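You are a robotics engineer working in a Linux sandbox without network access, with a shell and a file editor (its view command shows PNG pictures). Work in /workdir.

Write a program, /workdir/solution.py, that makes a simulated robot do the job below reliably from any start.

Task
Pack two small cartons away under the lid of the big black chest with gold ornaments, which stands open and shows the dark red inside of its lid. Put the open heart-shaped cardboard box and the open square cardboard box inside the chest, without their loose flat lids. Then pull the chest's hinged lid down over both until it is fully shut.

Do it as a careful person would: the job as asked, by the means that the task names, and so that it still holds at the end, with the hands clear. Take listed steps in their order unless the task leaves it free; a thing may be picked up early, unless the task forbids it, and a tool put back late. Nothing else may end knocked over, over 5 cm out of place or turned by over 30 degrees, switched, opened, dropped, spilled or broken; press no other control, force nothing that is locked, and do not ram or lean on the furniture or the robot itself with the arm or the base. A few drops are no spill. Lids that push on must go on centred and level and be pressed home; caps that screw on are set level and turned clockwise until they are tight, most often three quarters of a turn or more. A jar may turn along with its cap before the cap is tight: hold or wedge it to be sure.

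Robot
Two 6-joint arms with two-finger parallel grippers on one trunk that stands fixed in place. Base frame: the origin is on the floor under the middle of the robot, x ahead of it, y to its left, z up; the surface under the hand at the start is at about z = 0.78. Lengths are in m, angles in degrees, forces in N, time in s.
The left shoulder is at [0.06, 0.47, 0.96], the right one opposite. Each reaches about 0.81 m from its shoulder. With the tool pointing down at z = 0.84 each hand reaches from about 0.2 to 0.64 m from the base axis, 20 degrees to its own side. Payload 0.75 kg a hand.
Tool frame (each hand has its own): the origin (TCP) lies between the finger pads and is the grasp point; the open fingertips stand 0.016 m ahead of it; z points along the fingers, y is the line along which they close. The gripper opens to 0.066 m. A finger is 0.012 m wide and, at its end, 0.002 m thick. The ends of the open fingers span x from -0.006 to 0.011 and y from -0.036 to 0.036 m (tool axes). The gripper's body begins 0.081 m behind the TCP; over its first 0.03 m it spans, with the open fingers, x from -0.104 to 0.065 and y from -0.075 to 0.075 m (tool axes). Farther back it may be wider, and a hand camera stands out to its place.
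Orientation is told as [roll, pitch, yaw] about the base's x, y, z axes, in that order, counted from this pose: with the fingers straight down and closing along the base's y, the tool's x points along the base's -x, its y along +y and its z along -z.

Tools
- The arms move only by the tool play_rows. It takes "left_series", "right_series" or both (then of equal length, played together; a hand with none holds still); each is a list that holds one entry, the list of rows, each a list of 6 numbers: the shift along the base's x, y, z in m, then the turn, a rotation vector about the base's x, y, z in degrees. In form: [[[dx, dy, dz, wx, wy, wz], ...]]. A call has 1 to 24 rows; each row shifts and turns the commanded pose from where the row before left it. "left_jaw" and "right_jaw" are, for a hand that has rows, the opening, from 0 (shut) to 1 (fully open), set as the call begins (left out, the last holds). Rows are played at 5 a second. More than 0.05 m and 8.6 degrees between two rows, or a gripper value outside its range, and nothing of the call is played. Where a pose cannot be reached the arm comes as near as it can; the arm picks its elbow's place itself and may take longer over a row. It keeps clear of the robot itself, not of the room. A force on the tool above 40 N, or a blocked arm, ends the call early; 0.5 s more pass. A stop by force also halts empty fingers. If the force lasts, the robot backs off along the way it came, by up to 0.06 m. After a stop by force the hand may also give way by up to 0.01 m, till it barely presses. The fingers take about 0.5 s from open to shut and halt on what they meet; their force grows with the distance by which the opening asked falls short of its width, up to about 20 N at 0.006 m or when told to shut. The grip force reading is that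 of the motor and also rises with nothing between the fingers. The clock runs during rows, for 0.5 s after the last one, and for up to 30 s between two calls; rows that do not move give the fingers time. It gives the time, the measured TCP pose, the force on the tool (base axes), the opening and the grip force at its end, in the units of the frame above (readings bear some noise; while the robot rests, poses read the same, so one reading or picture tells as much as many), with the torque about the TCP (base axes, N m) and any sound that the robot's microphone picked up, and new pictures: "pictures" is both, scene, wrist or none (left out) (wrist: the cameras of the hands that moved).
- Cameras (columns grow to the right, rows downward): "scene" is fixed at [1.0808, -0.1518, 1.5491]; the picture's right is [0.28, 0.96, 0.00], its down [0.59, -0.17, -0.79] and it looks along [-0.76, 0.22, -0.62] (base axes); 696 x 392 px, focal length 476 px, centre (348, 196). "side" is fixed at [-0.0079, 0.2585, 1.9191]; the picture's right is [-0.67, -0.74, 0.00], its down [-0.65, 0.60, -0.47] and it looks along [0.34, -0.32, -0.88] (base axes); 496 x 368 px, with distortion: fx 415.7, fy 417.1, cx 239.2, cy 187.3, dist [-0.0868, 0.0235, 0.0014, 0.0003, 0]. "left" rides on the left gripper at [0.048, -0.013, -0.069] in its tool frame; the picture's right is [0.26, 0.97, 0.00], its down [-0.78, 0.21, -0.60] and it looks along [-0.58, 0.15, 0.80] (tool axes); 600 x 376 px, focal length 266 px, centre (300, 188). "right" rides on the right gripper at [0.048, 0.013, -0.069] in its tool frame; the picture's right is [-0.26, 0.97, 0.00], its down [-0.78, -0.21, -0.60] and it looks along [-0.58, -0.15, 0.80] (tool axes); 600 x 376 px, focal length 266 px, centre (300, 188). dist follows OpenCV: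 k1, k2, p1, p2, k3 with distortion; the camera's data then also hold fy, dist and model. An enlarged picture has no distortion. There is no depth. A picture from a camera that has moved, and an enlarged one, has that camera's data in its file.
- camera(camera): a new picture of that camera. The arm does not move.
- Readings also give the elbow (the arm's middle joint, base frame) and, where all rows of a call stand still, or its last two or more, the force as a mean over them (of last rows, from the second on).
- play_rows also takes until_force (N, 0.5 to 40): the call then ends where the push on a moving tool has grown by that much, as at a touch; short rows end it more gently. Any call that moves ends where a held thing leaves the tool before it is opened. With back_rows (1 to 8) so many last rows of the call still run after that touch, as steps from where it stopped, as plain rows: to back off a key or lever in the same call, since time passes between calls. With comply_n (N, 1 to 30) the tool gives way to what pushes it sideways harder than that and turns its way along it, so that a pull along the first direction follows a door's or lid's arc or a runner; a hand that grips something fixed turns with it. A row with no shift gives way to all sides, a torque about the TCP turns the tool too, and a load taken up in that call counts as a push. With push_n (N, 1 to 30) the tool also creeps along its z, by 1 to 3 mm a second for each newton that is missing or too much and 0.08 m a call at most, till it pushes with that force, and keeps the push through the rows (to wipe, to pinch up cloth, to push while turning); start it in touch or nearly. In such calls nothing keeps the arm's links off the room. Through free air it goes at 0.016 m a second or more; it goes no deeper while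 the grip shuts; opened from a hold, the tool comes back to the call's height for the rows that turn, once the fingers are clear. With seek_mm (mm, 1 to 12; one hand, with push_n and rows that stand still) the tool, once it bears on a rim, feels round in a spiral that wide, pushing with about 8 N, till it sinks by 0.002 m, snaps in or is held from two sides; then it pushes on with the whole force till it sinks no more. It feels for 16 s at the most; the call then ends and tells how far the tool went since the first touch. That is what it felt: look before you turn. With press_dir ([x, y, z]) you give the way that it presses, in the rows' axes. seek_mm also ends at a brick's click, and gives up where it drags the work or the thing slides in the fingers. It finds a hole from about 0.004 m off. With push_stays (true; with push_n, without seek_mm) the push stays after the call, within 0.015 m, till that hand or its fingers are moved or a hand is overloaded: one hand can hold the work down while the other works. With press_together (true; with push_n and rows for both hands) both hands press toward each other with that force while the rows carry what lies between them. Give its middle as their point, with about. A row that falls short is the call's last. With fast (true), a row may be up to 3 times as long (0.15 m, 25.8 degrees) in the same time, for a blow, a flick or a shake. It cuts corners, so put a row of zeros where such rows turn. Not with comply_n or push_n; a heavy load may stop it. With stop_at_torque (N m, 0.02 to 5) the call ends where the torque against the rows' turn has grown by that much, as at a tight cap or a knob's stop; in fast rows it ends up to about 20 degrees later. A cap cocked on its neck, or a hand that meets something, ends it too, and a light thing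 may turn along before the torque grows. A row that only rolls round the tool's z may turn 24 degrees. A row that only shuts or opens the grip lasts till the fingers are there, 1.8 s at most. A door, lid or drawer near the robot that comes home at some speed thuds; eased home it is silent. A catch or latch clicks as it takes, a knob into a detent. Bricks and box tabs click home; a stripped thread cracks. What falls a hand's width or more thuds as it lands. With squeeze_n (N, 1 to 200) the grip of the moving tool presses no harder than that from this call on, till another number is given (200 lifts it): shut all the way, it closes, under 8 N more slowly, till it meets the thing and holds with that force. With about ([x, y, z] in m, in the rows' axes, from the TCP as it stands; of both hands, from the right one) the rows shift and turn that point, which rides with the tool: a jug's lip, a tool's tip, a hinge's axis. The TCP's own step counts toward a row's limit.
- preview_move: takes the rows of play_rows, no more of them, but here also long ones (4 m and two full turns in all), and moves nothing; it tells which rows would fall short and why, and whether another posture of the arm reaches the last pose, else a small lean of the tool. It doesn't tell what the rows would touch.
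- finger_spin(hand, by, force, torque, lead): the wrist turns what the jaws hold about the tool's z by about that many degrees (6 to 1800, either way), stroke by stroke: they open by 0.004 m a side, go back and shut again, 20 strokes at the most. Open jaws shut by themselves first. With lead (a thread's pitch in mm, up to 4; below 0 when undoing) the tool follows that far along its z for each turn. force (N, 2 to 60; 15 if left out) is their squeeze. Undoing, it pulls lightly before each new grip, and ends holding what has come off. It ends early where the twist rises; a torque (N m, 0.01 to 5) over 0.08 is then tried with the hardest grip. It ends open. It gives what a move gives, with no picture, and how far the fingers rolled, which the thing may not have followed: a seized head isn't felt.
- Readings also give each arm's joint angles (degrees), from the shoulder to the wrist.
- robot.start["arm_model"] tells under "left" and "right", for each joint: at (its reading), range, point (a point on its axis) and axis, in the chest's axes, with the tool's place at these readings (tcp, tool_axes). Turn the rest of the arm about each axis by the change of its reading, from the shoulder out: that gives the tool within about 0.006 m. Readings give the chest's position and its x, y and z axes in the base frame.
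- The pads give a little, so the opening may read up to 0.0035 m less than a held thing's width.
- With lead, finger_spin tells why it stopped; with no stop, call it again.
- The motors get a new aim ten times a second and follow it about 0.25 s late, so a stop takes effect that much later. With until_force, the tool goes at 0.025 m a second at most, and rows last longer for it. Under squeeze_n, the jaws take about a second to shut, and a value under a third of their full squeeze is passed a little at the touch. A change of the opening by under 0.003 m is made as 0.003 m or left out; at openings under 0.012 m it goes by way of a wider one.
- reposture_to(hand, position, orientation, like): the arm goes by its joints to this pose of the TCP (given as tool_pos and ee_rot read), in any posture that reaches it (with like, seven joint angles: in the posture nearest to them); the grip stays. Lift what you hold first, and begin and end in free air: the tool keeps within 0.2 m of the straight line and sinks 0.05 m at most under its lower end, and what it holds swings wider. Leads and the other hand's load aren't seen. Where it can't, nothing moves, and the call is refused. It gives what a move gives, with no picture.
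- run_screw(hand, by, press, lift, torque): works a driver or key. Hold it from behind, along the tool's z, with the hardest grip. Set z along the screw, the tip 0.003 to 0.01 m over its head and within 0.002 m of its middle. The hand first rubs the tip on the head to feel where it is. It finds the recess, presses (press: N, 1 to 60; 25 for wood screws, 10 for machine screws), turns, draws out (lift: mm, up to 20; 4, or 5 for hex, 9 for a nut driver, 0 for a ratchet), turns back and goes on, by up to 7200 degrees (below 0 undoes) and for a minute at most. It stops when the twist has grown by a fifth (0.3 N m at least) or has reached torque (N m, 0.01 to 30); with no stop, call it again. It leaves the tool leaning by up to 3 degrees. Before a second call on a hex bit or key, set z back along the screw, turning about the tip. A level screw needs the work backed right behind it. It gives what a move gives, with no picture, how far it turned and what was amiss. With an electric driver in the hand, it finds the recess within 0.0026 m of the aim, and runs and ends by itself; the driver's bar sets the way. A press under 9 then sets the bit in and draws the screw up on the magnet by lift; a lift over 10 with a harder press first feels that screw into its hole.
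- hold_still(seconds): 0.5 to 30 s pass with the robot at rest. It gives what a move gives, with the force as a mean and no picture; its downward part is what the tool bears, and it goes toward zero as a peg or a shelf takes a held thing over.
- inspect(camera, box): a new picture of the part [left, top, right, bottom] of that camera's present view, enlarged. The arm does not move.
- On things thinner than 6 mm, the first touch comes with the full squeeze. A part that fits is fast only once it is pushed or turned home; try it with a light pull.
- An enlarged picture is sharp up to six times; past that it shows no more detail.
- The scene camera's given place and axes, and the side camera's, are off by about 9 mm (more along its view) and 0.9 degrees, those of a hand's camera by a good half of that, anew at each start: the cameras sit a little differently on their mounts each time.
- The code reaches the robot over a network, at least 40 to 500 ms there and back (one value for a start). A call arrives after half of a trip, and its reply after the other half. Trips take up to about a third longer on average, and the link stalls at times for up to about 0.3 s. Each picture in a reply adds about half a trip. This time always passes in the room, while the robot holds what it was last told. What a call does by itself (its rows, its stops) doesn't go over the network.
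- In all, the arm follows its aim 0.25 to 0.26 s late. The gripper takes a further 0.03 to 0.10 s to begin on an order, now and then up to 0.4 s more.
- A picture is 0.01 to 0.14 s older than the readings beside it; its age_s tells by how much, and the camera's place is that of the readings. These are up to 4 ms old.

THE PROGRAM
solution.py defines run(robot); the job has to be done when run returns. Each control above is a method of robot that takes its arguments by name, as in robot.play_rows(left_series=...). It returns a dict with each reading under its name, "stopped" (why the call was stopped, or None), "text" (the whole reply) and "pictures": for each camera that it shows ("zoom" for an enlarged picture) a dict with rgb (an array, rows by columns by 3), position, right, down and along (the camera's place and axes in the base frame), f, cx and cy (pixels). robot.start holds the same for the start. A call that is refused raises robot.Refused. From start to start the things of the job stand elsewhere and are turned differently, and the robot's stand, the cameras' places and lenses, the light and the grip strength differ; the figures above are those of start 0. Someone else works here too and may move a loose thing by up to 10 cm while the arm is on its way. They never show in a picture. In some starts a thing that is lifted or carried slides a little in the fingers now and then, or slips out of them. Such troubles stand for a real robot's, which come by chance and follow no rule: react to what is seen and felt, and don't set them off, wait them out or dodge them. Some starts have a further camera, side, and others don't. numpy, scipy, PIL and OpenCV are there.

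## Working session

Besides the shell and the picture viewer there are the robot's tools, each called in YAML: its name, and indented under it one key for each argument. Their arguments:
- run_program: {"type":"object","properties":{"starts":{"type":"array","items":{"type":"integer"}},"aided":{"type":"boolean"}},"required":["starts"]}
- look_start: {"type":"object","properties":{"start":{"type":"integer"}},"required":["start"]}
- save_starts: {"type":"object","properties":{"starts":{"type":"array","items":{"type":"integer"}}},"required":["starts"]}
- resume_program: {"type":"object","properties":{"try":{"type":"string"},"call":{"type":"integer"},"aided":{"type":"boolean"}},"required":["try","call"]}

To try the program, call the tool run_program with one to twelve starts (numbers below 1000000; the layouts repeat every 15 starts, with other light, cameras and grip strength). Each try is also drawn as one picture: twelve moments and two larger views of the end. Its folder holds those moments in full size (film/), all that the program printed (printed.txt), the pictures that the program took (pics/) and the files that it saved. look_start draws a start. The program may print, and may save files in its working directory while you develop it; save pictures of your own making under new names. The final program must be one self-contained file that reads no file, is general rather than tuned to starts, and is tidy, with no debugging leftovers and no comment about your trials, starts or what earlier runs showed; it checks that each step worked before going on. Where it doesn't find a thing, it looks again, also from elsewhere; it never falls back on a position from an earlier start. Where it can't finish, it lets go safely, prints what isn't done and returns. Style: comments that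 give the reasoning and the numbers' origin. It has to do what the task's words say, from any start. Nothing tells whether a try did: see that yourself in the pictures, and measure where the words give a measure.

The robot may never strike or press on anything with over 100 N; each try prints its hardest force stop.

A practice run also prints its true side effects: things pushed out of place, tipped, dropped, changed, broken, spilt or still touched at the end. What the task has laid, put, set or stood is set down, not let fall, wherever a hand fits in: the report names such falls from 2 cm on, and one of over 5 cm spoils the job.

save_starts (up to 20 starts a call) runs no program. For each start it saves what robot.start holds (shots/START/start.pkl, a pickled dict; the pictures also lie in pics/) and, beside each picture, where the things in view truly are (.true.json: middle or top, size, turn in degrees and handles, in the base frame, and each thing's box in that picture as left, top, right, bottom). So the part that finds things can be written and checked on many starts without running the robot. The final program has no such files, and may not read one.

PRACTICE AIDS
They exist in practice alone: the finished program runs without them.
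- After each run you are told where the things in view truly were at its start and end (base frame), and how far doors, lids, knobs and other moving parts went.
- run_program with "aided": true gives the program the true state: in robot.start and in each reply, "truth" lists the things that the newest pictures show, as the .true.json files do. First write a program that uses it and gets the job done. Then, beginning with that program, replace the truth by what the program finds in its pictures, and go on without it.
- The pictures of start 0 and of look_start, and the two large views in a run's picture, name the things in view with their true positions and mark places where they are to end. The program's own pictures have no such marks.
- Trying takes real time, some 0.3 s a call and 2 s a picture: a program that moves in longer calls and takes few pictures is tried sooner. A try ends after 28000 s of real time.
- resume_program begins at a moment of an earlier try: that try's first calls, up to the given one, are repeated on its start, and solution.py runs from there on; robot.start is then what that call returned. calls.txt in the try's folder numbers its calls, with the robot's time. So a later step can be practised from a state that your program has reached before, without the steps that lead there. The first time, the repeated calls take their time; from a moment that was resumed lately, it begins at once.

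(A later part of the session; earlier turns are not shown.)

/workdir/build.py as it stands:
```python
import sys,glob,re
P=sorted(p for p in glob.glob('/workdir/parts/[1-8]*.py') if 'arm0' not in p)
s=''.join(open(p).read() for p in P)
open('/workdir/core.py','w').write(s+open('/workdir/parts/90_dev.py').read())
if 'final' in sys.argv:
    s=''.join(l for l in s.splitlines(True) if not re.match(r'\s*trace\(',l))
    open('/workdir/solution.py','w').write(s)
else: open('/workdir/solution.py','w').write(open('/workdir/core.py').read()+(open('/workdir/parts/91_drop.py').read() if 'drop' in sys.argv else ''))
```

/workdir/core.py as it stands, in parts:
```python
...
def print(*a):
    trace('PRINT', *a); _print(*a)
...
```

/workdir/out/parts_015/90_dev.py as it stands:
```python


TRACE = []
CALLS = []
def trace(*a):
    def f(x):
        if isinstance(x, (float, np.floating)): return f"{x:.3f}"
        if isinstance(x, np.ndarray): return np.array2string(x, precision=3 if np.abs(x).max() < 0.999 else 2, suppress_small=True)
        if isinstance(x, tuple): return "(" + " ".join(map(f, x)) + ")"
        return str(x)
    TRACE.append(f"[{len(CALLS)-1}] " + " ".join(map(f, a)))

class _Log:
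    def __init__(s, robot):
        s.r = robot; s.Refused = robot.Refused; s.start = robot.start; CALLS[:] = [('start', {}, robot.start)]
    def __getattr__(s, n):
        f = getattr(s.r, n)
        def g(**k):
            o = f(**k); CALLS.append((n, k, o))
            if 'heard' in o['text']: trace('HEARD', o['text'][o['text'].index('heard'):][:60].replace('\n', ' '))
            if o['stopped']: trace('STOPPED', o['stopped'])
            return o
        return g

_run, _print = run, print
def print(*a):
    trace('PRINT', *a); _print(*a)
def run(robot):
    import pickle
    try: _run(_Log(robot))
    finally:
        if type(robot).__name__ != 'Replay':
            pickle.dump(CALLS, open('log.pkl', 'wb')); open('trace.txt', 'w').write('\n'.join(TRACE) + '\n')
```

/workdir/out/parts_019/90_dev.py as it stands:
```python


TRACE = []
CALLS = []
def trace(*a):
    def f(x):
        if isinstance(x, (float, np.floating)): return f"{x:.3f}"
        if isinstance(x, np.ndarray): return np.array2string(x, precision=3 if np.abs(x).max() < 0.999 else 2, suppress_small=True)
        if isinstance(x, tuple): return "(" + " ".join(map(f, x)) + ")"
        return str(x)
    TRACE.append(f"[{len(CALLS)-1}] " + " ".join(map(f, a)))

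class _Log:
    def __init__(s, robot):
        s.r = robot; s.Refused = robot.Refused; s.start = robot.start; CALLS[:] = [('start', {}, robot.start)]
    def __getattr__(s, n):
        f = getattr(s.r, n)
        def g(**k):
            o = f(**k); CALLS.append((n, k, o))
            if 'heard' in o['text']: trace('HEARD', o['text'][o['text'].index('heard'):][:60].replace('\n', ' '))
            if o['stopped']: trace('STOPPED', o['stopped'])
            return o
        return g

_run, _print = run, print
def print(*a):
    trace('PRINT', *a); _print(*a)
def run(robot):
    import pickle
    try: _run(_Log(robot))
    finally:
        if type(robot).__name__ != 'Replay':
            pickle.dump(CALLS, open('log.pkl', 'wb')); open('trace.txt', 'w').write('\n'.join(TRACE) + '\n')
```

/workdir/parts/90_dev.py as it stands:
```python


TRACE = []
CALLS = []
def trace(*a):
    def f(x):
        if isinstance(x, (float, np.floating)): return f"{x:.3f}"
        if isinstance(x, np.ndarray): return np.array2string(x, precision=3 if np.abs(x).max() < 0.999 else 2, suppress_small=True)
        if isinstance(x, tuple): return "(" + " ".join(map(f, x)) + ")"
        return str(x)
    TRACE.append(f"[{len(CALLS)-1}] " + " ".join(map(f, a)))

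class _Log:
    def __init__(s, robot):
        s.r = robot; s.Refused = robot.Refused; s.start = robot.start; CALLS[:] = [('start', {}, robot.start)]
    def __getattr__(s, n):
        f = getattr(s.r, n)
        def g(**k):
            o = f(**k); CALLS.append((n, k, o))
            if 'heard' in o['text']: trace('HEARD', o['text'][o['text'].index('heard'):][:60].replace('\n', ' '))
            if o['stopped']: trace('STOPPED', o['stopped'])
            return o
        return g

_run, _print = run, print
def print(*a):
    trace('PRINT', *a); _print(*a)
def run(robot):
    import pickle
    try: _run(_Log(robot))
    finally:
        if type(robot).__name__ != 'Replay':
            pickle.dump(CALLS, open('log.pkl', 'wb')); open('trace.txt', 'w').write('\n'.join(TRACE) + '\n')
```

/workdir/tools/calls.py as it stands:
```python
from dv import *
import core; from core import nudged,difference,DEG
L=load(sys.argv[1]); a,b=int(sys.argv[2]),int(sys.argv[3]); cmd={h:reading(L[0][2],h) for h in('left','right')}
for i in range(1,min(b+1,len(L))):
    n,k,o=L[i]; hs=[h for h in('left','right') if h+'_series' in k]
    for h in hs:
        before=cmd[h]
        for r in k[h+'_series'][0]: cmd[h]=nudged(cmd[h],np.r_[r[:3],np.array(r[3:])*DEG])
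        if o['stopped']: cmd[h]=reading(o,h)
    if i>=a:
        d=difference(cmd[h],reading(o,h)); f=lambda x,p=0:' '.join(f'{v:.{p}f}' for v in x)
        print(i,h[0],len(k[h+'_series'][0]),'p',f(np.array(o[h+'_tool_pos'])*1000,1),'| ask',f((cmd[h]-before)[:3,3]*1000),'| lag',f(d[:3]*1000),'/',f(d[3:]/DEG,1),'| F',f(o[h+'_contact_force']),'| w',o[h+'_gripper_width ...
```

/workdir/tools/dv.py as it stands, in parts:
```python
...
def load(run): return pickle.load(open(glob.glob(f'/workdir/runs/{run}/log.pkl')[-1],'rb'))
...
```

run_program:
  starts: [200010,210002,220009,230001,240003,250000,260003,270014,280002,290002,300009,310009]

```text
start 200010: the program ran to its end; ended at 295 s after 143 calls; force stops 0; side effects: none; picture: runs/024_start200010/film.png
truly, at the start (base frame, m): heart box middle [0.373, 0.154, 0.794], turned 75.0 degrees; black chest top [0.42, -0.05, 0.786], turned -90.0 degrees; square box middle [0.482, -0.262, 0.797], turned 107.0 degrees; black chest lid middle [0.558, -0.05, 0.973], turned to 100.0 degrees (shut 0.0, open 100.0); black chest middle [0.42, -0.05, 0.83], turned -90.0 degrees
truly, at the end (base frame, m): heart box middle [0.408, 0.005, 0.8], turned -165.0 degrees; black chest top [0.42, -0.05, 0.786], turned -90.0 degrees; square box middle [0.435, -0.086, 0.803], turned 60.0 degrees; black chest lid middle [0.42, -0.05, 0.904], turned to -0.0 degrees (shut 0.0, open 100.0); blank film middle [0.365, -0.66, 0.78], its own corners [[0.47, -0.512, 0.78], [0.26, -0.512, 0.78], [0.26, -0.809, 0.78], [0.47, -0.809, 0.78]], 100% lying open; palette middle [0.55, 0.445, 0.786], turned -88.0 degrees
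truly, parts that move: black chest lid turns from 0 (shut) to 100 (open) degrees: 100 at the start, -0 to 100 on the way, -0 at the end; plant spray bottle trigger turns from 0 (shut) to 20 (open) degrees: -0 at the start, -0 to -0 on the way, -0 at the end; printer tray slides from 0 (shut) to 348 (open) mm: 0 at the start, 0 to 0 on the way, 0 at the end; lamp arm turns from 0 (shut) to 80 (open) degrees: 0 at the start, 0 to 0 on the way, 0 at the end
Setback: the heart-shaped box is no longer where it was.
Both boxes stand in the chest.
The lid is shut.

start 210002: the program ran to its end; ended at 292 s after 127 calls; force stops 0; side effects: none; picture: runs/024_start210002/film.png
truly, at the start (base frame, m): heart box middle [0.482, 0.259, 0.794], turned -119.0 degrees; black chest top [0.42, 0.05, 0.786], turned -90.0 degrees; square box middle [0.481, -0.159, 0.797], turned -94.0 degrees; black chest lid middle [0.558, 0.05, 0.973], turned to 100.0 degrees (shut 0.0, open 100.0); black chest middle [0.42, 0.05, 0.83], turned -90.0 degrees; blank film middle [0.365, -0.56, 0.78], its own corners [[0.47, -0.412, 0.78], [0.26, -0.412, 0.78], [0.26, -0.708, 0.78], [0.47, -0.709, 0.78]], 100% lying open; power key middle [0.55, -0.582, 0.831], slid to -0.0 (shut 0.0, open 0.002)
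truly, at the end (base frame, m): heart box middle [0.389, 0.103, 0.8], turned 165.0 degrees; square box middle [0.424, 0.001, 0.803], turned -89.0 degrees; black chest lid middle [0.42, 0.05, 0.904], turned to -0.0 degrees (shut 0.0, open 100.0); blank film middle [0.365, -0.56, 0.78], its own corners [[0.47, -0.412, 0.78], [0.26, -0.412, 0.78], [0.26, -0.708, 0.78], [0.47, -0.709, 0.78]], 100% lying open; power key middle [0.55, -0.582, 0.831], slid to -0.0 (shut 0.0, open 0.002); ink pad middle [0.54, 0.375, 0.787], turned -90.0 degrees; palette middle [0.55, 0.545, 0.786], turned -87.0 degrees
truly, parts that move: black chest lid turns from 0 (shut) to 100 (open) degrees: 100 at the start, -0 to 100 on the way, -0 at the end; power key slides from 0 (shut) to 2 (open) mm: -0 at the start, -0 to -0 on the way, -0 at the end; plant spray bottle trigger turns from 0 (shut) to 20 (open) degrees: -0 at the start, -0 to -0 on the way, -0 at the end; printer tray slides from 0 (shut) to 348 (open) mm: 0 at the start, 0 to 0 on the way, 0 at the end
Both boxes stand in the chest.
The lid is shut.

start 220009: the program ran to its end; ended at 344 s after 140 calls; force stops 2, the hardest at 40 N; side effects: none; picture: runs/024_start220009/film.png
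truly, at the start (base frame, m): heart box middle [0.481, 0.249, 0.794], turned 164.0 degrees; black chest top [0.47, -0.05, 0.786], turned -90.0 degrees; square box middle [0.439, -0.335, 0.797], turned -80.0 degrees; black chest lid middle [0.608, -0.05, 0.973], turned to 100.0 degrees (shut 0.0, open 100.0); black chest middle [0.47, -0.05, 0.83], turned -90.0 degrees
truly, at the end (base frame, m): heart box middle [0.459, -0.001, 0.8], turned -150.0 degrees; black chest top [0.47, -0.05, 0.786], turned -90.0 degrees; square box middle [0.496, -0.085, 0.803], turned -15.0 degrees; black chest lid middle [0.47, -0.05, 0.904], turned to -0.0 degrees (shut 0.0, open 100.0); blank film middle [0.415, -0.66, 0.78], its own corners [[0.52, -0.512, 0.78], [0.31, -0.512, 0.78], [0.31, -0.808, 0.78], [0.52, -0.809, 0.78]], 100% lying open
truly, parts that move: black chest lid turns from 0 (shut) to 100 (open) degrees: 100 at the start, -0 to 100 on the way, -0 at the end; plant spray bottle trigger turns from 0 (shut) to 20 (open) degrees: -0 at the start, -0 to -0 on the way, -0 at the end; printer tray slides from 0 (shut) to 348 (open) mm: 0 at the start, 0 to 0 on the way, 0 at the end; printer lid turns from 0 (shut) to 105 (open) degrees: -0 at the start, -0 to -0 on the way, -0 at the end; lamp arm turns from 0 (shut) to 80 (open) degrees: 0 at the start, 0 to 0 on the way, 0 at the end
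Both boxes stand in the chest.
The lid is shut.

start 230001: the program ran to its end; ended at 322 s after 128 calls; force stops 0; side effects: none; picture: runs/024_start230001/film.png
truly, at the start (base frame, m): heart box middle [0.379, 0.237, 0.794], turned -95.0 degrees; black chest top [0.42, 0.05, 0.786], turned -90.0 degrees; square box middle [0.414, -0.258, 0.797], turned 142.0 degrees; black chest lid middle [0.558, 0.05, 0.973], turned to 100.0 degrees (shut 0.0, open 100.0); black chest middle [0.42, 0.05, 0.83], turned -90.0 degrees
truly, at the end (base frame, m): heart box middle [0.413, 0.094, 0.8], turned 16.0 degrees; square box middle [0.422, 0.0, 0.803], turned -180.0 degrees; black chest lid middle [0.42, 0.05, 0.904], turned to -0.0 degrees (shut 0.0, open 100.0); blank film middle [0.365, -0.56, 0.78], its own corners [[0.47, -0.412, 0.78], [0.26, -0.412, 0.78], [0.26, -0.708, 0.78], [0.47, -0.709, 0.78]], 100% lying open; power key middle [0.55, -0.582, 0.831], slid to -0.0 (shut 0.0, open 0.002); ink pad middle [0.54, 0.375, 0.787], turned -90.0 degrees; palette middle [0.55, 0.545, 0.786], turned -87.0 degrees
truly, parts that move: black chest lid turns from 0 (shut) to 100 (open) degrees: 100 at the start, -0 to 100 on the way, -0 at the end; power key slides from 0 (shut) to 2 (open) mm: -0 at the start, -0 to -0 on the way, -0 at the end; plant spray bottle trigger turns from 0 (shut) to 20 (open) degrees: -0 at the start, -0 to -0 on the way, -0 at the end; printer tray slides from 0 (shut) to 348 (open) mm: 0 at the start, 0 to 0 on the way, 0 at the end
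Both boxes stand in the chest.
The lid is shut.

start 240003: the program ran to its end; ended at 278 s after 131 calls; force stops 0; side effects: none; picture: runs/024_start240003/film.png
truly, at the start (base frame, m): heart box middle [0.41, 0.207, 0.794], turned 176.0 degrees; black chest top [0.42, 0.0, 0.786], turned -90.0 degrees; square box middle [0.401, -0.259, 0.797], turned -33.0 degrees; black chest lid middle [0.558, 0.0, 0.973], turned to 100.0 degrees (shut 0.0, open 100.0); black chest middle [0.42, 0.0, 0.83], turned -90.0 degrees
truly, at the end (base frame, m): heart box middle [0.445, 0.048, 0.8], turned -150.0 degrees; black chest top [0.421, 0.002, 0.786], turned -90.0 degrees; square box middle [0.447, -0.045, 0.803], turned 0.0 degrees; black chest lid middle [0.42, 0.002, 0.904], turned to -0.0 degrees (shut 0.0, open 100.0); blank film middle [0.365, -0.61, 0.78], its own corners [[0.47, -0.462, 0.78], [0.26, -0.462, 0.78], [0.26, -0.758, 0.78], [0.47, -0.759, 0.78]], 100% lying open; power key middle [0.55, -0.632, 0.831], slid to -0.0 (shut 0.0, open 0.002); palette middle [0.55, 0.495, 0.786], turned -87.0 degrees; ink pad middle [0.54, 0.325, 0.787], turned -90.0 degrees
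truly, parts that move: black chest lid turns from 0 (shut) to 100 (open) degrees: 100 at the start, -0 to 100 on the way, -0 at the end; power key slides from 0 (shut) to 2 (open) mm: -0 at the start, -0 to -0 on the way, -0 at the end; plant spray bottle trigger turns from 0 (shut) to 20 (open) degrees: -0 at the start, -0 to -0 on the way, -0 at the end; printer tray slides from 0 (shut) to 348 (open) mm: 0 at the start, 0 to 0 on the way, 0 at the end; printer lid turns from 0 (shut) to 105 (open) degrees: -0 at the start, -0 to -0 on the way, -0 at the end; lamp arm turns from 0 (shut) to 80 (open) degrees: 0 at the start, 0 to 0 on the way, 0 at the end
Both boxes stand in the chest.
The lid is shut.

start 250000: the program ran to its end; ended at 288 s after 133 calls; force stops 0; side effects: none; picture: runs/024_start250000/film.png
truly, at the start (base frame, m): heart box middle [0.357, 0.172, 0.794], turned -34.0 degrees; black chest top [0.42, 0.0, 0.786], turned -90.0 degrees; square box middle [0.426, -0.227, 0.797], turned 50.0 degrees; black chest lid middle [0.558, 0.0, 0.973], turned to 100.0 degrees (shut 0.0, open 100.0); black chest middle [0.42, 0.0, 0.83], turned -90.0 degrees
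truly, at the end (base frame, m): heart box middle [0.405, 0.049, 0.8], turned 119.0 degrees; square box middle [0.448, -0.051, 0.803], turned 0.0 degrees; black chest lid middle [0.421, -0.003, 0.904], turned to -0.0 degrees (shut 0.0, open 100.0); blank film middle [0.365, -0.61, 0.78], its own corners [[0.47, -0.462, 0.78], [0.26, -0.462, 0.78], [0.26, -0.758, 0.78], [0.47, -0.759, 0.78]], 100% lying open; power key middle [0.55, -0.632, 0.831], slid to -0.0 (shut 0.0, open 0.002); palette middle [0.55, 0.495, 0.786], turned -87.0 degrees; ink pad middle [0.54, 0.325, 0.787], turned -90.0 degrees
truly, parts that move: black chest lid turns from 0 (shut) to 100 (open) degrees: 100 at the start, -0 to 100 on the way, -0 at the end; power key slides from 0 (shut) to 2 (open) mm: -0 at the start, -0 to -0 on the way, -0 at the end; printer tray slides from 0 (shut) to 348 (open) mm: 0 at the start, 0 to 0 on the way, 0 at the end; plant spray bottle trigger turns from 0 (shut) to 20 (open) degrees: -0 at the start, -0 to -0 on the way, -0 at the end
Both boxes stand in the chest.
The lid is shut.

start 260003: the program ran to its end; ended at 322 s after 132 calls; force stops 0; side effects: none; picture: runs/024_start260003/film.png
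truly, at the start (base frame, m): heart box middle [0.366, 0.23, 0.794], turned -177.0 degrees; black chest top [0.42, 0.0, 0.786], turned -90.0 degrees; square box middle [0.435, -0.188, 0.797], turned -134.0 degrees; black chest lid middle [0.558, 0.0, 0.973], turned to 100.0 degrees (shut 0.0, open 100.0); black chest middle [0.42, 0.0, 0.83], turned -90.0 degrees
truly, at the end (base frame, m): heart box middle [0.406, 0.049, 0.8], turned -105.0 degrees; black chest top [0.42, 0.0, 0.786], turned -90.0 degrees; square box middle [0.388, -0.037, 0.803], turned -15.0 degrees; black chest lid middle [0.42, 0.0, 0.904], turned to -0.0 degrees (shut 0.0, open 100.0); blank film middle [0.365, -0.61, 0.78], its own corners [[0.47, -0.462, 0.78], [0.26, -0.462, 0.78], [0.26, -0.759, 0.78], [0.47, -0.759, 0.78]], 100% lying open; power key middle [0.55, -0.633, 0.831], slid to -0.0 (shut 0.0, open 0.002); palette middle [0.55, 0.495, 0.786], turned -88.0 degrees; ink pad middle [0.54, 0.325, 0.787], turned -90.0 degrees
truly, parts that move: black chest lid turns from 0 (shut) to 100 (open) degrees: 100 at the start, -0 to 100 on the way, -0 at the end; power key slides from 0 (shut) to 2 (open) mm: -0 at the start, -0 to -0 on the way, -0 at the end; plant spray bottle trigger turns from 0 (shut) to 20 (open) degrees: -0 at the start, -0 to -0 on the way, -0 at the end; printer tray slides from 0 (shut) to 348 (open) mm: 0 at the start, 0 to 0 on the way, 0 at the end; printer lid turns from 0 (shut) to 105 (open) degrees: -0 at the start, -0 to -0 on the way, -0 at the end; lamp arm turns from 0 (shut) to 80 (open) degrees: 0 at the start, 0 to 0 on the way, 0 at the end
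Both boxes stand in the chest.
The lid is shut.

start 270014: the program ran to its end; ended at 335 s after 146 calls; force stops 0; side effects: none; picture: runs/024_start270014/film.png
truly, at the start (base frame, m): heart box middle [0.344, 0.18, 0.794], turned 179.0 degrees; black chest top [0.42, 0.0, 0.786], turned -90.0 degrees; square box middle [0.362, -0.196, 0.797], turned 121.0 degrees; black chest lid middle [0.558, 0.0, 0.973], turned to 100.0 degrees (shut 0.0, open 100.0); black chest middle [0.42, 0.0, 0.83], turned -90.0 degrees; blank film middle [0.365, -0.61, 0.78], its own corners [[0.47, -0.462, 0.78], [0.26, -0.462, 0.78], [0.26, -0.758, 0.78], [0.47, -0.759, 0.78]], 100% lying open; power key middle [0.55, -0.632, 0.831], slid to -0.0 (shut 0.0, open 0.002)
truly, at the end (base frame, m): heart box middle [0.406, 0.05, 0.8], turned -105.0 degrees; black chest top [0.42, 0.0, 0.786], turned -90.0 degrees; square box middle [0.388, -0.035, 0.803], turned 165.0 degrees; black chest lid middle [0.42, 0.0, 0.904], turned to -0.0 degrees (shut 0.0, open 100.0); blank film middle [0.365, -0.61, 0.78], its own corners [[0.47, -0.462, 0.78], [0.26, -0.462, 0.78], [0.26, -0.758, 0.78], [0.47, -0.759, 0.78]], 100% lying open; power key middle [0.55, -0.632, 0.831], slid to -0.0 (shut 0.0, open 0.002); palette middle [0.55, 0.495, 0.786], turned -87.0 degrees
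truly, parts that move: black chest lid turns from 0 (shut) to 100 (open) degrees: 100 at the start, -0 to 100 on the way, -0 at the end; power key slides from 0 (shut) to 2 (open) mm: -0 at the start, -0 to -0 on the way, -0 at the end; plant spray bottle trigger turns from 0 (shut) to 20 (open) degrees: -0 at the start, -0 to -0 on the way, -0 at the end; printer tray slides from 0 (shut) to 348 (open) mm: 0 at the start, 0 to 0 on the way, 0 at the end; printer lid turns from 0 (shut) to 105 (open) degrees: -0 at the start, -0 to -0 on the way, -0 at the end; lamp arm turns from 0 (shut) to 80 (open) degrees: 0 at the start, 0 to 0 on the way, 0 at the end
Setback: the heart-shaped box is no longer where it was.
Both boxes stand in the chest.
The lid is shut.

start 280002: the program ran to its end; ended at 317 s after 136 calls; force stops 0; side effects: none; picture: runs/024_start280002/film.png
truly, at the start (base frame, m): heart box middle [0.415, 0.301, 0.794], turned -149.0 degrees; black chest top [0.47, 0.05, 0.786], turned -90.0 degrees; square box middle [0.521, -0.177, 0.797], turned -54.0 degrees; black chest lid middle [0.608, 0.05, 0.973], turned to 100.0 degrees (shut 0.0, open 100.0); blank film middle [0.415, -0.56, 0.78], its own corners [[0.52, -0.412, 0.78], [0.31, -0.412, 0.78], [0.31, -0.708, 0.78], [0.52, -0.709, 0.78]], 100% lying open; black chest middle [0.47, 0.05, 0.83], turned -90.0 degrees
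truly, at the end (base frame, m): heart box middle [0.5, 0.095, 0.8], turned -28.0 degrees; square box middle [0.463, 0.009, 0.803], turned -90.0 degrees; black chest lid middle [0.47, 0.05, 0.904], turned to -0.0 degrees (shut 0.0, open 100.0); blank film middle [0.415, -0.56, 0.78], its own corners [[0.52, -0.412, 0.78], [0.31, -0.412, 0.78], [0.31, -0.708, 0.78], [0.52, -0.709, 0.78]], 100% lying open
truly, parts that move: black chest lid turns from 0 (shut) to 100 (open) degrees: 100 at the start, -0 to 100 on the way, -0 at the end; plant spray bottle trigger turns from 0 (shut) to 20 (open) degrees: -0 at the start, -0 to -0 on the way, -0 at the end; printer tray slides from 0 (shut) to 348 (open) mm: 0 at the start, 0 to 0 on the way, 0 at the end; power key slides from 0 (shut) to 2 (open) mm: -0 at the start, -0 to -0 on the way, -0 at the end; print key slides from 0 (shut) to 2 (open) mm: -0 at the start, -0 to -0 on the way, -0 at the end
Both boxes stand in the chest.
The lid is shut.

start 290002: the program ran to its end; ended at 318 s after 135 calls; force stops 0; side effects: none; picture: runs/024_start290002/film.png
truly, at the start (base frame, m): heart box middle [0.407, 0.304, 0.794], turned 140.0 degrees; black chest top [0.42, 0.0, 0.786], turned -90.0 degrees; square box middle [0.42, -0.281, 0.797], turned 180.0 degrees; black chest lid middle [0.558, 0.0, 0.973], turned to 100.0 degrees (shut 0.0, open 100.0); black chest middle [0.42, 0.0, 0.83], turned -90.0 degrees
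truly, at the end (base frame, m): heart box middle [0.442, 0.049, 0.8], turned -151.0 degrees; square box middle [0.448, -0.048, 0.803], turned -179.0 degrees; black chest lid middle [0.42, -0.001, 0.904], turned to -0.0 degrees (shut 0.0, open 100.0); blank film middle [0.365, -0.61, 0.78], its own corners [[0.47, -0.462, 0.78], [0.26, -0.462, 0.78], [0.26, -0.759, 0.78], [0.47, -0.759, 0.78]], 100% lying open; palette middle [0.55, 0.495, 0.786], turned -88.0 degrees; ink pad middle [0.54, 0.325, 0.787], turned -90.0 degrees; power key middle [0.55, -0.633, 0.831], slid to -0.0 (shut 0.0, open 0.002)
truly, parts that move: black chest lid turns from 0 (shut) to 100 (open) degrees: 100 at the start, -0 to 100 on the way, -0 at the end; power key slides from 0 (shut) to 2 (open) mm: -0 at the start, -0 to -0 on the way, -0 at the end; plant spray bottle trigger turns from 0 (shut) to 20 (open) degrees: -0 at the start, -0 to -0 on the way, -0 at the end; printer tray slides from 0 (shut) to 348 (open) mm: 0 at the start, 0 to 0 on the way, 0 at the end
Both boxes stand in the chest.
The lid is shut.

start 300009: the program ran to its end; ended at 315 s after 135 calls; force stops 0; side effects: none; picture: runs/024_start300009/film.png
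truly, at the start (base frame, m): heart box middle [0.435, 0.223, 0.794], turned -28.0 degrees; black chest top [0.42, -0.05, 0.786], turned -90.0 degrees; square box middle [0.311, -0.255, 0.797], turned -82.0 degrees; black chest lid middle [0.558, -0.05, 0.973], turned to 100.0 degrees (shut 0.0, open 100.0); black chest middle [0.42, -0.05, 0.83], turned -90.0 degrees
truly, at the end (base frame, m): heart box middle [0.446, -0.006, 0.8], turned -30.0 degrees; black chest top [0.42, -0.05, 0.786], turned -90.0 degrees; square box middle [0.389, -0.086, 0.803], turned -15.0 degrees; black chest lid middle [0.42, -0.05, 0.904], turned to -0.0 degrees (shut 0.0, open 100.0); blank film middle [0.365, -0.66, 0.78], its own corners [[0.47, -0.512, 0.78], [0.26, -0.512, 0.78], [0.26, -0.809, 0.78], [0.47, -0.809, 0.78]], 100% lying open; palette middle [0.55, 0.445, 0.786], turned -88.0 degrees; jar lid middle [0.55, 0.595, 0.787], turned -90.0 degrees
truly, parts that move: black chest lid turns from 0 (shut) to 100 (open) degrees: 100 at the start, -0 to 100 on the way, -0 at the end; plant spray bottle trigger turns from 0 (shut) to 20 (open) degrees: -0 at the start, -0 to -0 on the way, -0 at the end; printer tray slides from 0 (shut) to 348 (open) mm: 0 at the start, 0 to 0 on the way, 0 at the end; printer lid turns from 0 (shut) to 105 (open) degrees: -0 at the start, -0 to -0 on the way, -0 at the end; lamp arm turns from 0 (shut) to 80 (open) degrees: 0 at the start, 0 to 0 on the way, 0 at the end
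Both boxes stand in the chest.
The lid is shut.

start 310009: the program ran to its end; ended at 282 s after 130 calls; force stops 0; side effects: none; picture: runs/024_start310009/film.png
truly, at the start (base frame, m): heart box middle [0.482, 0.249, 0.794], turned 164.0 degrees; black chest top [0.47, -0.05, 0.786], turned -90.0 degrees; square box middle [0.439, -0.335, 0.797], turned -80.0 degrees; black chest lid middle [0.608, -0.05, 0.973], turned to 100.0 degrees (shut 0.0, open 100.0); black chest middle [0.47, -0.05, 0.83], turned -90.0 degrees
truly, at the end (base frame, m): heart box middle [0.458, 0.004, 0.8], turned -150.0 degrees; black chest top [0.47, -0.05, 0.786], turned -90.0 degrees; square box middle [0.486, -0.085, 0.803], turned -30.0 degrees; black chest lid middle [0.47, -0.05, 0.904], turned to -0.0 degrees (shut 0.0, open 100.0); blank film middle [0.415, -0.66, 0.78], its own corners [[0.52, -0.512, 0.78], [0.31, -0.512, 0.78], [0.31, -0.809, 0.78], [0.52, -0.809, 0.78]], 100% lying open
truly, parts that move: black chest lid turns from 0 (shut) to 100 (open) degrees: 100 at the start, -0 to 100 on the way, -0 at the end; plant spray bottle trigger turns from 0 (shut) to 20 (open) degrees: -0 at the start, -0 to -0 on the way, -0 at the end; printer tray slides from 0 (shut) to 348 (open) mm: 0 at the start, 0 to 0 on the way, 0 at the end; power key slides from 0 (shut) to 2 (open) mm: -0 at the start, -0 to -0 on the way, -0 at the end; print key slides from 0 (shut) to 2 (open) mm: -0 at the start, -0 to -0 on the way, -0 at the end; lamp switch turns from -11 (shut) to 11 (open) degrees: 11 at the start, 11 to 11 on the way, 11 at the end; printer lid turns from 0 (shut) to 105 (open) degrees: -0 at the start, -0 to -0 on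 the way, -0 at the end; lamp arm turns from 0 (shut) to 80 (open) degrees: 0 at the start, 0 to 0 on the way, 0 at the end
Both boxes stand in the chest.
The lid is shut.
```

```bash
cd /workdir && grep -vE "^[0-9]+ [0-9.]+ s play_rows$" runs/024_start220009/calls.txt | cut -c1-200; ls runs/024_start220009/pics | head -5; python build.py
```

```text
000_left.json
000_left.png
000_right.json
000_right.png
000_scene.json
```

View /workdir/runs/024_start220009/film.png

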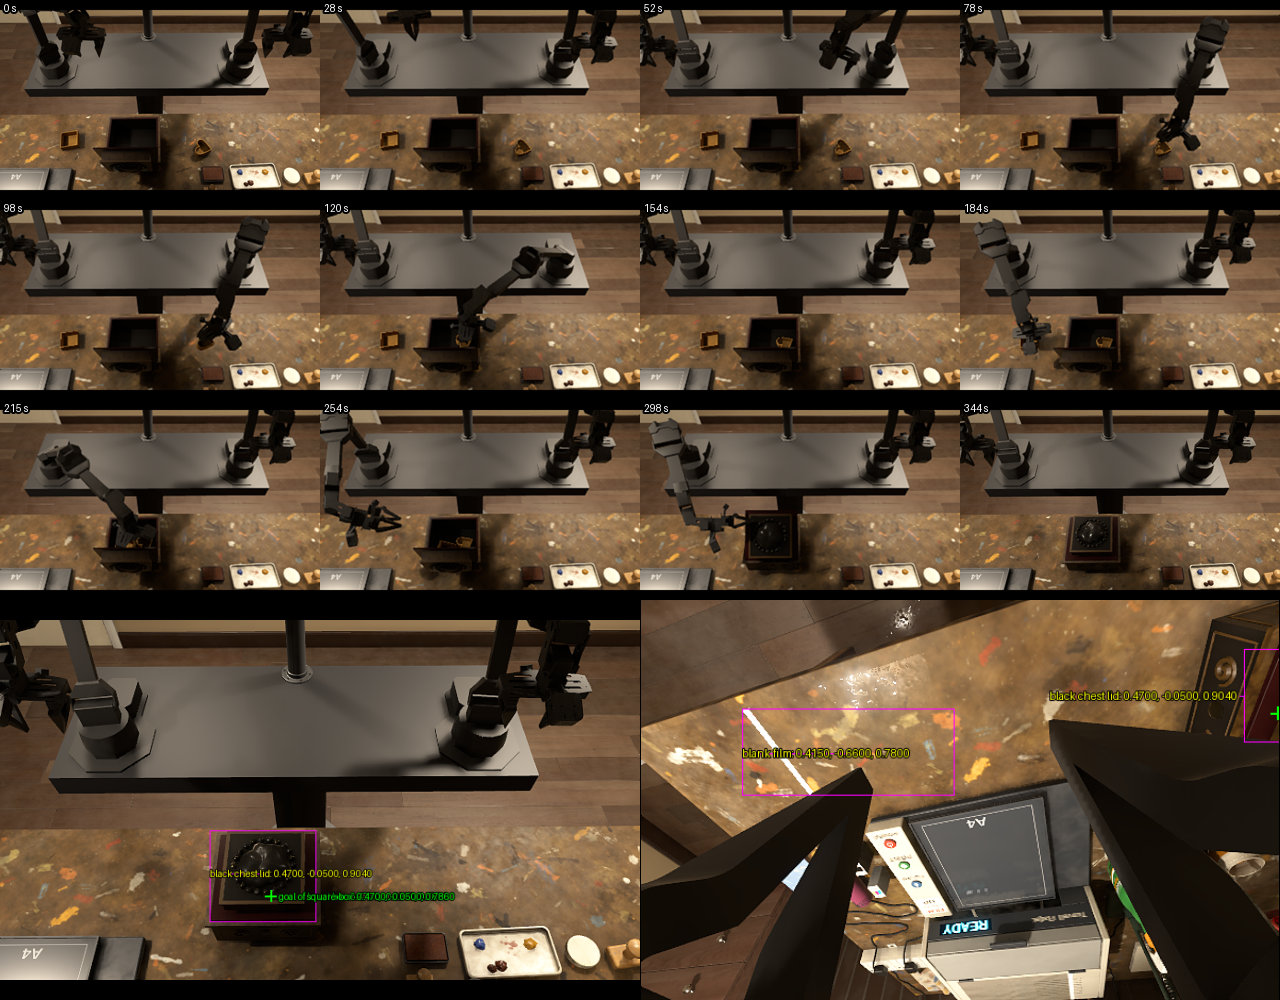

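run_program:
  starts: [220009]
  aided: true

```text
start 220009: the program ran to its end; ended at 374 s after 154 calls; force stops 0; side effects: none; picture: runs/025_start220009/film.png
truly, at the start (base frame, m): heart box middle [0.481, 0.249, 0.794], turned 164.0 degrees; black chest top [0.47, -0.05, 0.786], turned -90.0 degrees; square box middle [0.439, -0.335, 0.797], turned -80.0 degrees; black chest lid middle [0.608, -0.05, 0.973], turned to 100.0 degrees (shut 0.0, open 100.0); black chest middle [0.47, -0.05, 0.83], turned -90.0 degrees
truly, at the end (base frame, m): heart box middle [0.46, 0.0, 0.8], turned -150.0 degrees; black chest top [0.47, -0.05, 0.786], turned -90.0 degrees; square box middle [0.497, -0.085, 0.803], turned -120.0 degrees; black chest lid middle [0.47, -0.05, 0.904], turned to -0.0 degrees (shut 0.0, open 100.0); blank film middle [0.415, -0.66, 0.78], its own corners [[0.52, -0.512, 0.78], [0.31, -0.512, 0.78], [0.31, -0.808, 0.78], [0.52, -0.809, 0.78]], 100% lying open
truly, parts that move: black chest lid turns from 0 (shut) to 100 (open) degrees: 100 at the start, -0 to 100 on the way, -0 at the end; plant spray bottle trigger turns from 0 (shut) to 20 (open) degrees: -0 at the start, -0 to -0 on the way, -0 at the end; printer tray slides from 0 (shut) to 348 (open) mm: 0 at the start, 0 to 0 on the way, 0 at the end; printer lid turns from 0 (shut) to 105 (open) degrees: -0 at the start, -0 to -0 on the way, -0 at the end; lamp arm turns from 0 (shut) to 80 (open) degrees: 0 at the start, 0 to 0 on the way, 0 at the end
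Setback: the square box is no longer where it was.
Both boxes stand in the chest.
The lid is shut.
```

```bash
cd /workdir && python - <<'E'
import glob,json,re
t={int(l.split()[0]):float(l.split()[1]) for l in open('runs/024_start220009/calls.txt') if l[0].isdigit()}
print(' '.join(f'{i}:{t[i]-t.get(i-1,0):.1f}' for i in sorted(t) if i<56))
for f in sorted(glob.glob('runs/024_start220009/pics/*left.json'))[:22]:
    d=json.load(open(f)); print(f.split('/')[-1],d.get('position'),d.get('time'))
E
python tools/calls.py 025_start220009 26 50 q | cut -c1-170
```

```text
1:3.4 2:3.4 3:4.1 4:6.5 5:10.9 6:2.7 7:4.8 8:4.3 9:4.5 10:3.9 11:3.8 12:8.5 13:10.6 14:1.6 15:1.4 16:1.0 17:2.7 18:1.4 19:1.0 20:2.0 21:1.5 22:1.0 23:2.3 24:1.4 25:2.0 26:2.0 27:1.8 28:1.0 29:2.3 30:2.5 31:1.4 32:1.1 33:3.4 34:2.0 35:1.5 36:1.0 37:1.9 38:1.8 39:1.8 40:1.2 41:1.0 42:2.1 43:1.4 44:1.2 45:1.0 46:1.8 47:1.3 48:2.4 49:1.7 50:2.4 51:1.8 52:2.0 53:1.4 54:1.0 55:2.7
000_left.json [0.2529, 0.4578, 1.2469] None
001_left.json [0.1803, 0.405, 1.1742] None
002_left.json [0.1646, 0.3028, 1.1882] None
004_left.json [0.2072, 0.4724, 1.1896] None
005_left.json [0.1405, 0.182, 1.2209] None
015_left.json [0.157, 0.0431, 1.1328] None
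016_left.json [0.2279, 0.2213, 1.1489] None
018_left.json [0.2443, 0.1203, 1.1047] None
024_left.json [0.4323, 0.2262, 0.9608] None
028_left.json [0.4335, 0.23, 0.9289] None
032_left.json [0.4343, 0.229, 0.9102] None
039_left.json [0.4372, 0.2292, 0.9196] None
044_left.json [0.4373, 0.2276, 1.0207] None
045_left.json [0.4367, -0.0382, 1.0189] None
049_left.json [0.4353, -0.0416, 0.9967] None
055_left.json [0.4392, -0.0452, 0.9262] None
060_left.json [0.4397, -0.0455, 0.8961] None
071_left.json [0.435, -0.0392, 1.0154] None
26 l 6 p 455.9 265.9 818.3 | ask 1 0 33 | lag 10 -3 18 / -1.6 -2.2 0.0 | F -4 2 -8 | w 0.0009 | q 25 33 0 91 5 62 56
27 l 5 p 463.9 263.2 843.7 | ask 7 -4 28 | lag 9 -4 20 / -1.7 -2.4 0.1 | F -2 2 -10 | w 0.0009 | q 25 30 0 89 5 63 56
28 l 1 p 464.3 263.0 844.2 | ask 0 0 0 | lag 8 -4 20 / -1.8 -2.3 0.1 | F -2 2 -9 | w 0.0009 | q 25 30 0 89 5 63 56
29 l 6 p 465.2 261.5 876.7 | ask -1 -1 33 | lag 7 -3 20 / -1.6 -2.2 -0.0 | F -2 1 -9 | w 0.0009 | q 25 27 0 87 5 68 57
30 l 9 p 465.4 261.9 936.9 | ask -3 -0 60 | lag 4 -3 21 / -1.7 -2.1 0.2 | F -2 1 -9 | w 0.0009 | q 25 23 0 81 4 78 59
31 l 3 p 463.8 261.2 944.2 | ask -3 -1 8 | lag 3 -3 21 / -1.8 -2.1 0.1 | F -2 2 -9 | w 0.0009 | q 25 23 0 81 5 79 59
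32 l 1 p 464.0 261.0 944.7 | ask 0 0 0 | lag 3 -3 21 / -1.8 -2.0 0.1 | F -0 1 -8 | w 0.0009 | q 25 23 0 81 5 79 59
33 l 11 p 438.2 -4.6 940.0 | ask -30 -264 -20 | lag -2 -1 5 / -1.5 -0.7 -0.0 | F -21 28 -8 | w 0.0009 | q 50 51 0 32 4 86 131
34 l 3 p 435.9 -4.9 915.5 | ask -2 -1 -12 | lag -1 -2 18 / -2.7 -1.4 0.0 | F 18 -21 5 | w 0.0009 | q 50 51 0 36 4 82 131
35 l 2 p 433.7 -5.2 915.3 | ask -0 -1 5 | lag 1 -3 24 / -3.0 -1.8 -0.2 | F 9 -11 -0 | w 0.0009 | q 50 51 0 36 4 83 132
36 l 2 p 434.4 -6.7 923.5 | ask 2 -1 5 | lag 2 -2 21 / -2.9 -1.7 -0.3 | F -11 14 -7 | w 0.0009 | q 50 51 0 35 4 83 132
37 l 1 p 434.5 -6.8 924.0 | ask 0 0 0 | lag 2 -2 20 / -2.7 -1.7 -0.3 | F -9 12 -7 | w 0.0009 | q 50 51 0 35 4 83 132
38 l 3 p 435.8 -8.0 919.3 | ask 0 0 -15 | lag 1 -1 9 / -1.8 -0.9 -0.3 | F 12 -14 6 | w 0.0009 | q 50 51 0 36 4 82 132
39 l 6 p 434.6 -6.9 887.8 | ask -1 2 -36 | lag 1 -0 5 / -1.7 -0.6 -0.1 | F -10 13 1 | w 0.0009 | q 50 54 0 37 4 81 131
40 l 5 p 434.6 -6.8 861.3 | ask 1 1 -29 | lag 2 0 2 / -1.4 -0.5 -0.1 | F -2 2 4 | w 0.0009 | q 50 56 0 37 4 80 131
41 l 3 p 434.8 -5.9 848.6 | ask 1 1 -11 | lag 2 -0 4 / -1.3 -0.5 -0.1 | F -10 10 1 | w 0.0009 | q 50 57 0 38 4 79 131
42 l 1 p 434.8 -5.7 848.1 | ask 0 0 0 | lag 2 -0 5 / -1.3 -0.5 -0.1 | F -10 11 0 | w 0.0009 | q 50 57 0 38 4 79 131
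43 l 3 p 434.1 -4.6 830.0 | ask 0 -0 -16 | lag 3 -2 7 / -1.7 -0.8 -0.1 | F -23 26 -0 | w 0.0009 | q 50 59 0 38 4 78 131
44 l 2 p 434.2 -4.5 824.9 | ask 1 -2 -6 | lag 4 -3 7 / -1.9 -1.0 -0.3 | F -16 19 2 | w 0.0009 | q 50 60 0 37 4 78 131
45 l 1 p 434.3 -4.5 824.9 | ask 0 0 0 | lag 4 -3 7 / -1.9 -1.0 -0.3 | F -15 17 3 | w 0.0009 | q 50 60 0 37 4 78 131
46 l 3 p 437.6 -7.9 814.5 | ask 1 -2 -14 | lag 2 -2 3 / -1.1 -0.4 0.0 | F 6 -6 5 | w 0.0009 | q 50 60 0 38 4 75 130
47 l 2 p 435.8 -5.6 811.4 | ask -2 2 -4 | lag 2 -2 2 / -1.2 -0.2 -0.1 | F -20 24 4 | w 0.0009 | q 50 61 0 38 4 76 131
48 l 5 p 435.9 -5.9 810.9 | ask 0 0 0 | lag 1 -2 2 / -1.1 -0.3 -0.1 | F 13 -14 1 | w 0.0129 | q 50 61 0 38 4 76 131
49 l 4 p 432.7 -2.1 807.8 | ask 0 0 22 | lag 5 -6 28 / -2.9 -1.9 -0.2 | F 24 -29 -4 | w 0.0129 | q 50 60 0 39 4 76 131
50 l 8 p 437.2 -7.9 861.6 | ask 3 -4 55 | lag 3 -4 29 / -2.9 -2.1 -0.2 | F 19 -25 -1 | w 0.0129 | q 50 55 0 39 4 77 131
```

```bash
cd /workdir && cat > solution.py <<'E'
def run(robot):
    s = robot.start
    print(s.get("stopped"), s["left_tool_pos"], s["left_contact_force"], s["left_gripper_width"], s["left_joint angles"])
E
```

```text
(no output)
```

resume_program:
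  try: "024_start220009"
  call: 49

```text
start 220009: the program ran to its end; ended at 131 s after 0 calls; force stops 0; side effects: none; picture: runs/026_start220009/film.png
truly, at the start (base frame, m): heart box middle [0.481, 0.249, 0.794], turned 164.0 degrees; black chest top [0.47, -0.05, 0.786], turned -90.0 degrees; square box middle [0.439, -0.335, 0.797], turned -80.0 degrees; black chest lid middle [0.608, -0.05, 0.973], turned to 100.0 degrees (shut 0.0, open 100.0); black chest middle [0.47, -0.05, 0.83], turned -90.0 degrees
truly, at the end (base frame, m): heart box middle [0.459, -0.001, 0.8], turned -150.0 degrees; black chest top [0.47, -0.05, 0.786], turned -90.0 degrees; square box middle [0.439, -0.335, 0.797], turned -80.0 degrees; black chest lid middle [0.608, -0.05, 0.973], turned to 100.0 degrees (shut 0.0, open 100.0); black chest middle [0.47, -0.05, 0.83], turned -90.0 degrees; ink pad middle [0.59, 0.275, 0.787], turned -90.0 degrees; ink pad lid middle [0.74, 0.135, 0.783], turned 0.0 degrees; rubber stamp middle [0.66, 0.255, 0.814], turned -90.0 degrees; ochre paint pot middle [0.84, -0.015, 0.81], turned -90.0 degrees; water jar middle [0.835, 0.085, 0.83], turned -90.0 degrees; flat brush middle [0.83, -0.092, 0.89], turned -158.0 degrees; blank film middle [0.415, -0.66, 0.78], its own corners [[0.52, -0.512, 0.78], [0.31, -0.512, 0.78], [0.31, -0.808, 0.78], [0.52, -0.809, 0.78]], 100% lying open; brush pot middle [0.845, -0.115, 0.83], turned -90.0 degrees; rose sculpture middle [0.828, 0.252, 0.849], turned -90.0 degrees; pot lid middle [0.681, 0.354, 0.814], turned -90.0 degrees; black paint pot middle [0.681, 0.354, 0.798], turned -90.0 degrees
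truly, parts that move: black chest lid turns from 0 (shut) to 100 (open) degrees: 100 at the start, 100 to 100 on the way, 100 at the end; plant spray bottle trigger turns from 0 (shut) to 20 (open) degrees: -0 at the start, -0 to -0 on the way, -0 at the end
None [0.4319, -0.002, 0.8087] [23.7, -29.3, -2.9] 0.0129 [50.4, 60.2, 0.0, 39.3, 4.2, 76.1, 130.8]
```

resume_program:
  try: "024_start220009"
  call: 50

```text
start 220009: the program ran to its end; ended at 134 s after 0 calls; force stops 0; side effects: none; picture: runs/027_start220009/film.png
truly, at the start (base frame, m): heart box middle [0.481, 0.249, 0.794], turned 164.0 degrees; black chest top [0.47, -0.05, 0.786], turned -90.0 degrees; square box middle [0.439, -0.335, 0.797], turned -80.0 degrees; black chest lid middle [0.608, -0.05, 0.973], turned to 100.0 degrees (shut 0.0, open 100.0); black chest middle [0.47, -0.05, 0.83], turned -90.0 degrees
truly, at the end (base frame, m): heart box middle [0.459, -0.001, 0.8], turned -150.0 degrees; black chest top [0.47, -0.05, 0.786], turned -90.0 degrees; square box middle [0.439, -0.335, 0.797], turned -80.0 degrees; black chest lid middle [0.608, -0.05, 0.973], turned to 100.0 degrees (shut 0.0, open 100.0); black chest middle [0.47, -0.05, 0.83], turned -90.0 degrees; ink pad middle [0.59, 0.275, 0.787], turned -90.0 degrees; ink pad lid middle [0.74, 0.135, 0.783], turned 0.0 degrees; rubber stamp middle [0.66, 0.255, 0.814], turned -90.0 degrees; flat brush middle [0.83, -0.092, 0.89], turned -158.0 degrees; ochre paint pot middle [0.84, -0.015, 0.81], turned -90.0 degrees; water jar middle [0.835, 0.085, 0.83], turned -90.0 degrees; blank film middle [0.415, -0.66, 0.78], its own corners [[0.52, -0.512, 0.78], [0.31, -0.512, 0.78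], [0.31, -0.808, 0.78], [0.52, -0.809, 0.78]], 100% lying open; brush pot middle [0.845, -0.115, 0.83], turned -90.0 degrees; round brush middle [0.843, -0.142, 0.889], turned -17.0 degrees; rose sculpture middle [0.828, 0.252, 0.849], turned -90.0 degrees; pot lid middle [0.681, 0.354, 0.814], turned -90.0 degrees
truly, parts that move: black chest lid turns from 0 (shut) to 100 (open) degrees: 100 at the start, 100 to 100 on the way, 100 at the end
None [0.4371, -0.0077, 0.8627] [12.5, -14.3, -2.3] 0.0129 [50.4, 54.6, 0.0, 40.4, 4.1, 76.2, 130.9]
```

resume_program:
  try: "024_start220009"
  call: 51

```text
start 220009: the program ran to its end; ended at 136 s after 0 calls; force stops 0; side effects: none; picture: runs/028_start220009/film.png
truly, at the start (base frame, m): heart box middle [0.481, 0.249, 0.794], turned 164.0 degrees; black chest top [0.47, -0.05, 0.786], turned -90.0 degrees; square box middle [0.439, -0.335, 0.797], turned -80.0 degrees; black chest lid middle [0.608, -0.05, 0.973], turned to 100.0 degrees (shut 0.0, open 100.0); black chest middle [0.47, -0.05, 0.83], turned -90.0 degrees
truly, at the end (base frame, m): heart box middle [0.459, -0.001, 0.8], turned -150.0 degrees; black chest top [0.47, -0.05, 0.786], turned -90.0 degrees; square box middle [0.439, -0.335, 0.797], turned -80.0 degrees; black chest lid middle [0.608, -0.05, 0.973], turned to 100.0 degrees (shut 0.0, open 100.0); black chest middle [0.47, -0.05, 0.83], turned -90.0 degrees; ink pad middle [0.59, 0.275, 0.787], turned -90.0 degrees; ink pad lid middle [0.74, 0.135, 0.783], turned 0.0 degrees; rubber stamp middle [0.66, 0.255, 0.814], turned -90.0 degrees; flat brush middle [0.83, -0.092, 0.89], turned -158.0 degrees; ochre paint pot middle [0.84,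 -0.015, 0.81], turned -90.0 degrees; water jar middle [0.835, 0.085, 0.83], turned -90.0 degrees; blank film middle [0.415, -0.66, 0.78], its own corners [[0.52, -0.512, 0.78], [0.31, -0.512, 0.78], [0.31, -0.808, 0.78], [0.52, -0.809, 0.78]], 100% lying open; brush pot middle [0.845, -0.115, 0.83], turned -90.0 degrees; round brush middle [0.843, -0.142, 0.889], turned -17.0 degrees; rose sculpture middle [0.828, 0.252, 0.849], turned -90.0 degrees; pot lid middle [0.681, 0.354, 0.814], turned -90.0 degrees
truly, parts that move: black chest lid turns from 0 (shut) to 100 (open) degrees: 100 at the start, 100 to 100 on the way, 100 at the end
None [0.4344, -0.006, 0.8896] [4.0, -4.0, -5.9] 0.0129 [50.5, 51.4, 0.0, 41.4, 4.1, 77.3, 131.1]
```

```bash
cd /workdir && cat > solution.py <<'E'
def run(robot):
    s = robot.start
    print(s["text"][:260].replace("\n", " | "))
E
python - <<'E'
import sys; sys.path.insert(0,'tools')
from dv import *
t={int(l.split()[0]):float(l.split()[1]) for l in open('runs/024_start220009/calls.txt') if l[0].isdigit()}
print('final',' '.join(f'{i}:{t[i]-t.get(i-1,0):.1f}' for i in sorted(t) if 30<i))
L=load('025_start220009')
print('dev',' '.join(f"{i}:{L[i][2]['time']-L[i-1][2]['time']:.1f}/{len(list(v for k,v in L[i][1].items() if 'series' in k)[0][0])}" for i in range(31,60)))
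E
ls runs/026_start220009; tail -3 runs/026_start220009/calls.txt
```

```text
final 31:1.4 32:1.1 33:3.4 34:2.0 35:1.5 36:1.0 37:1.9 38:1.8 39:1.8 40:1.2 41:1.0 42:2.1 43:1.4 44:1.2 45:1.0 46:1.8 47:1.3 48:2.4 49:1.7 50:2.4 51:1.8 52:2.0 53:1.4 54:1.0 55:2.7 56:1.2 57:1.4 58:1.4 59:7.9 60:3.2 61:6.8 62:1.8 63:1.4 64:1.0 65:2.5 66:1.5 67:1.0 68:2.1 69:1.4 70:1.0 71:2.4 72:1.4 73:2.0 74:2.0 75:1.8 76:1.2 77:2.2 78:2.7 79:1.4 80:1.0 81:4.2 82:2.2 83:1.4 84:1.2 85:1.0 86:2.0 87:1.8 88:1.8 89:1.3 90:1.2 91:1.0 92:1.8 93:1.4 94:1.0 95:1.8 96:1.8 97:2.0 98:2.1 99:1.6 100:2.2 101:2.0 102:2.0 103:1.2 104:1.1 105:2.6 106:1.3 107:2.8 108:2.8 109:7.1 110:2.8 111:2.2 112:4.1 113:2.0 114:1.7 115:1.0 116:2.3 117:1.9 118:1.4 119:1.6 120:2.4 121:2.4 122:2.5 123:2.4 124:3.8 125:1.0 126:4.2 127:3.2 128:1.0 129:3.5 130:2.4 131:1.1 132:6.2 133:5.6 134:1.4 135:1.8 136:1.7 137:1.2 138:4.4 139:13.0 140:3.2
dev 31:1.4/3 32:1.0/1 33:3.5/11 34:2.0/3 35:1.2/2 36:1.2/2 37:1.0/1 38:1.9/3 39:2.0/6 40:1.8/5 41:1.4/3 42:1.1/1 43:1.8/3 44:1.2/2 45:1.0/1 46:1.8/3 47:1.2/2 48:2.7/5 49:1.6/4 50:2.4/8 51:1.8/5 52:1.8/5 53:1.4/3 54:1.2/1 55:2.6/5 56:1.2/2 57:1.6/4 58:1.4/3 59:7.9/19
calls.txt
film
film.png
printed.txt
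solution.py
47 127.2 s play_rows
48 129.6 s play_rows
49 131.3 s play_rows
```

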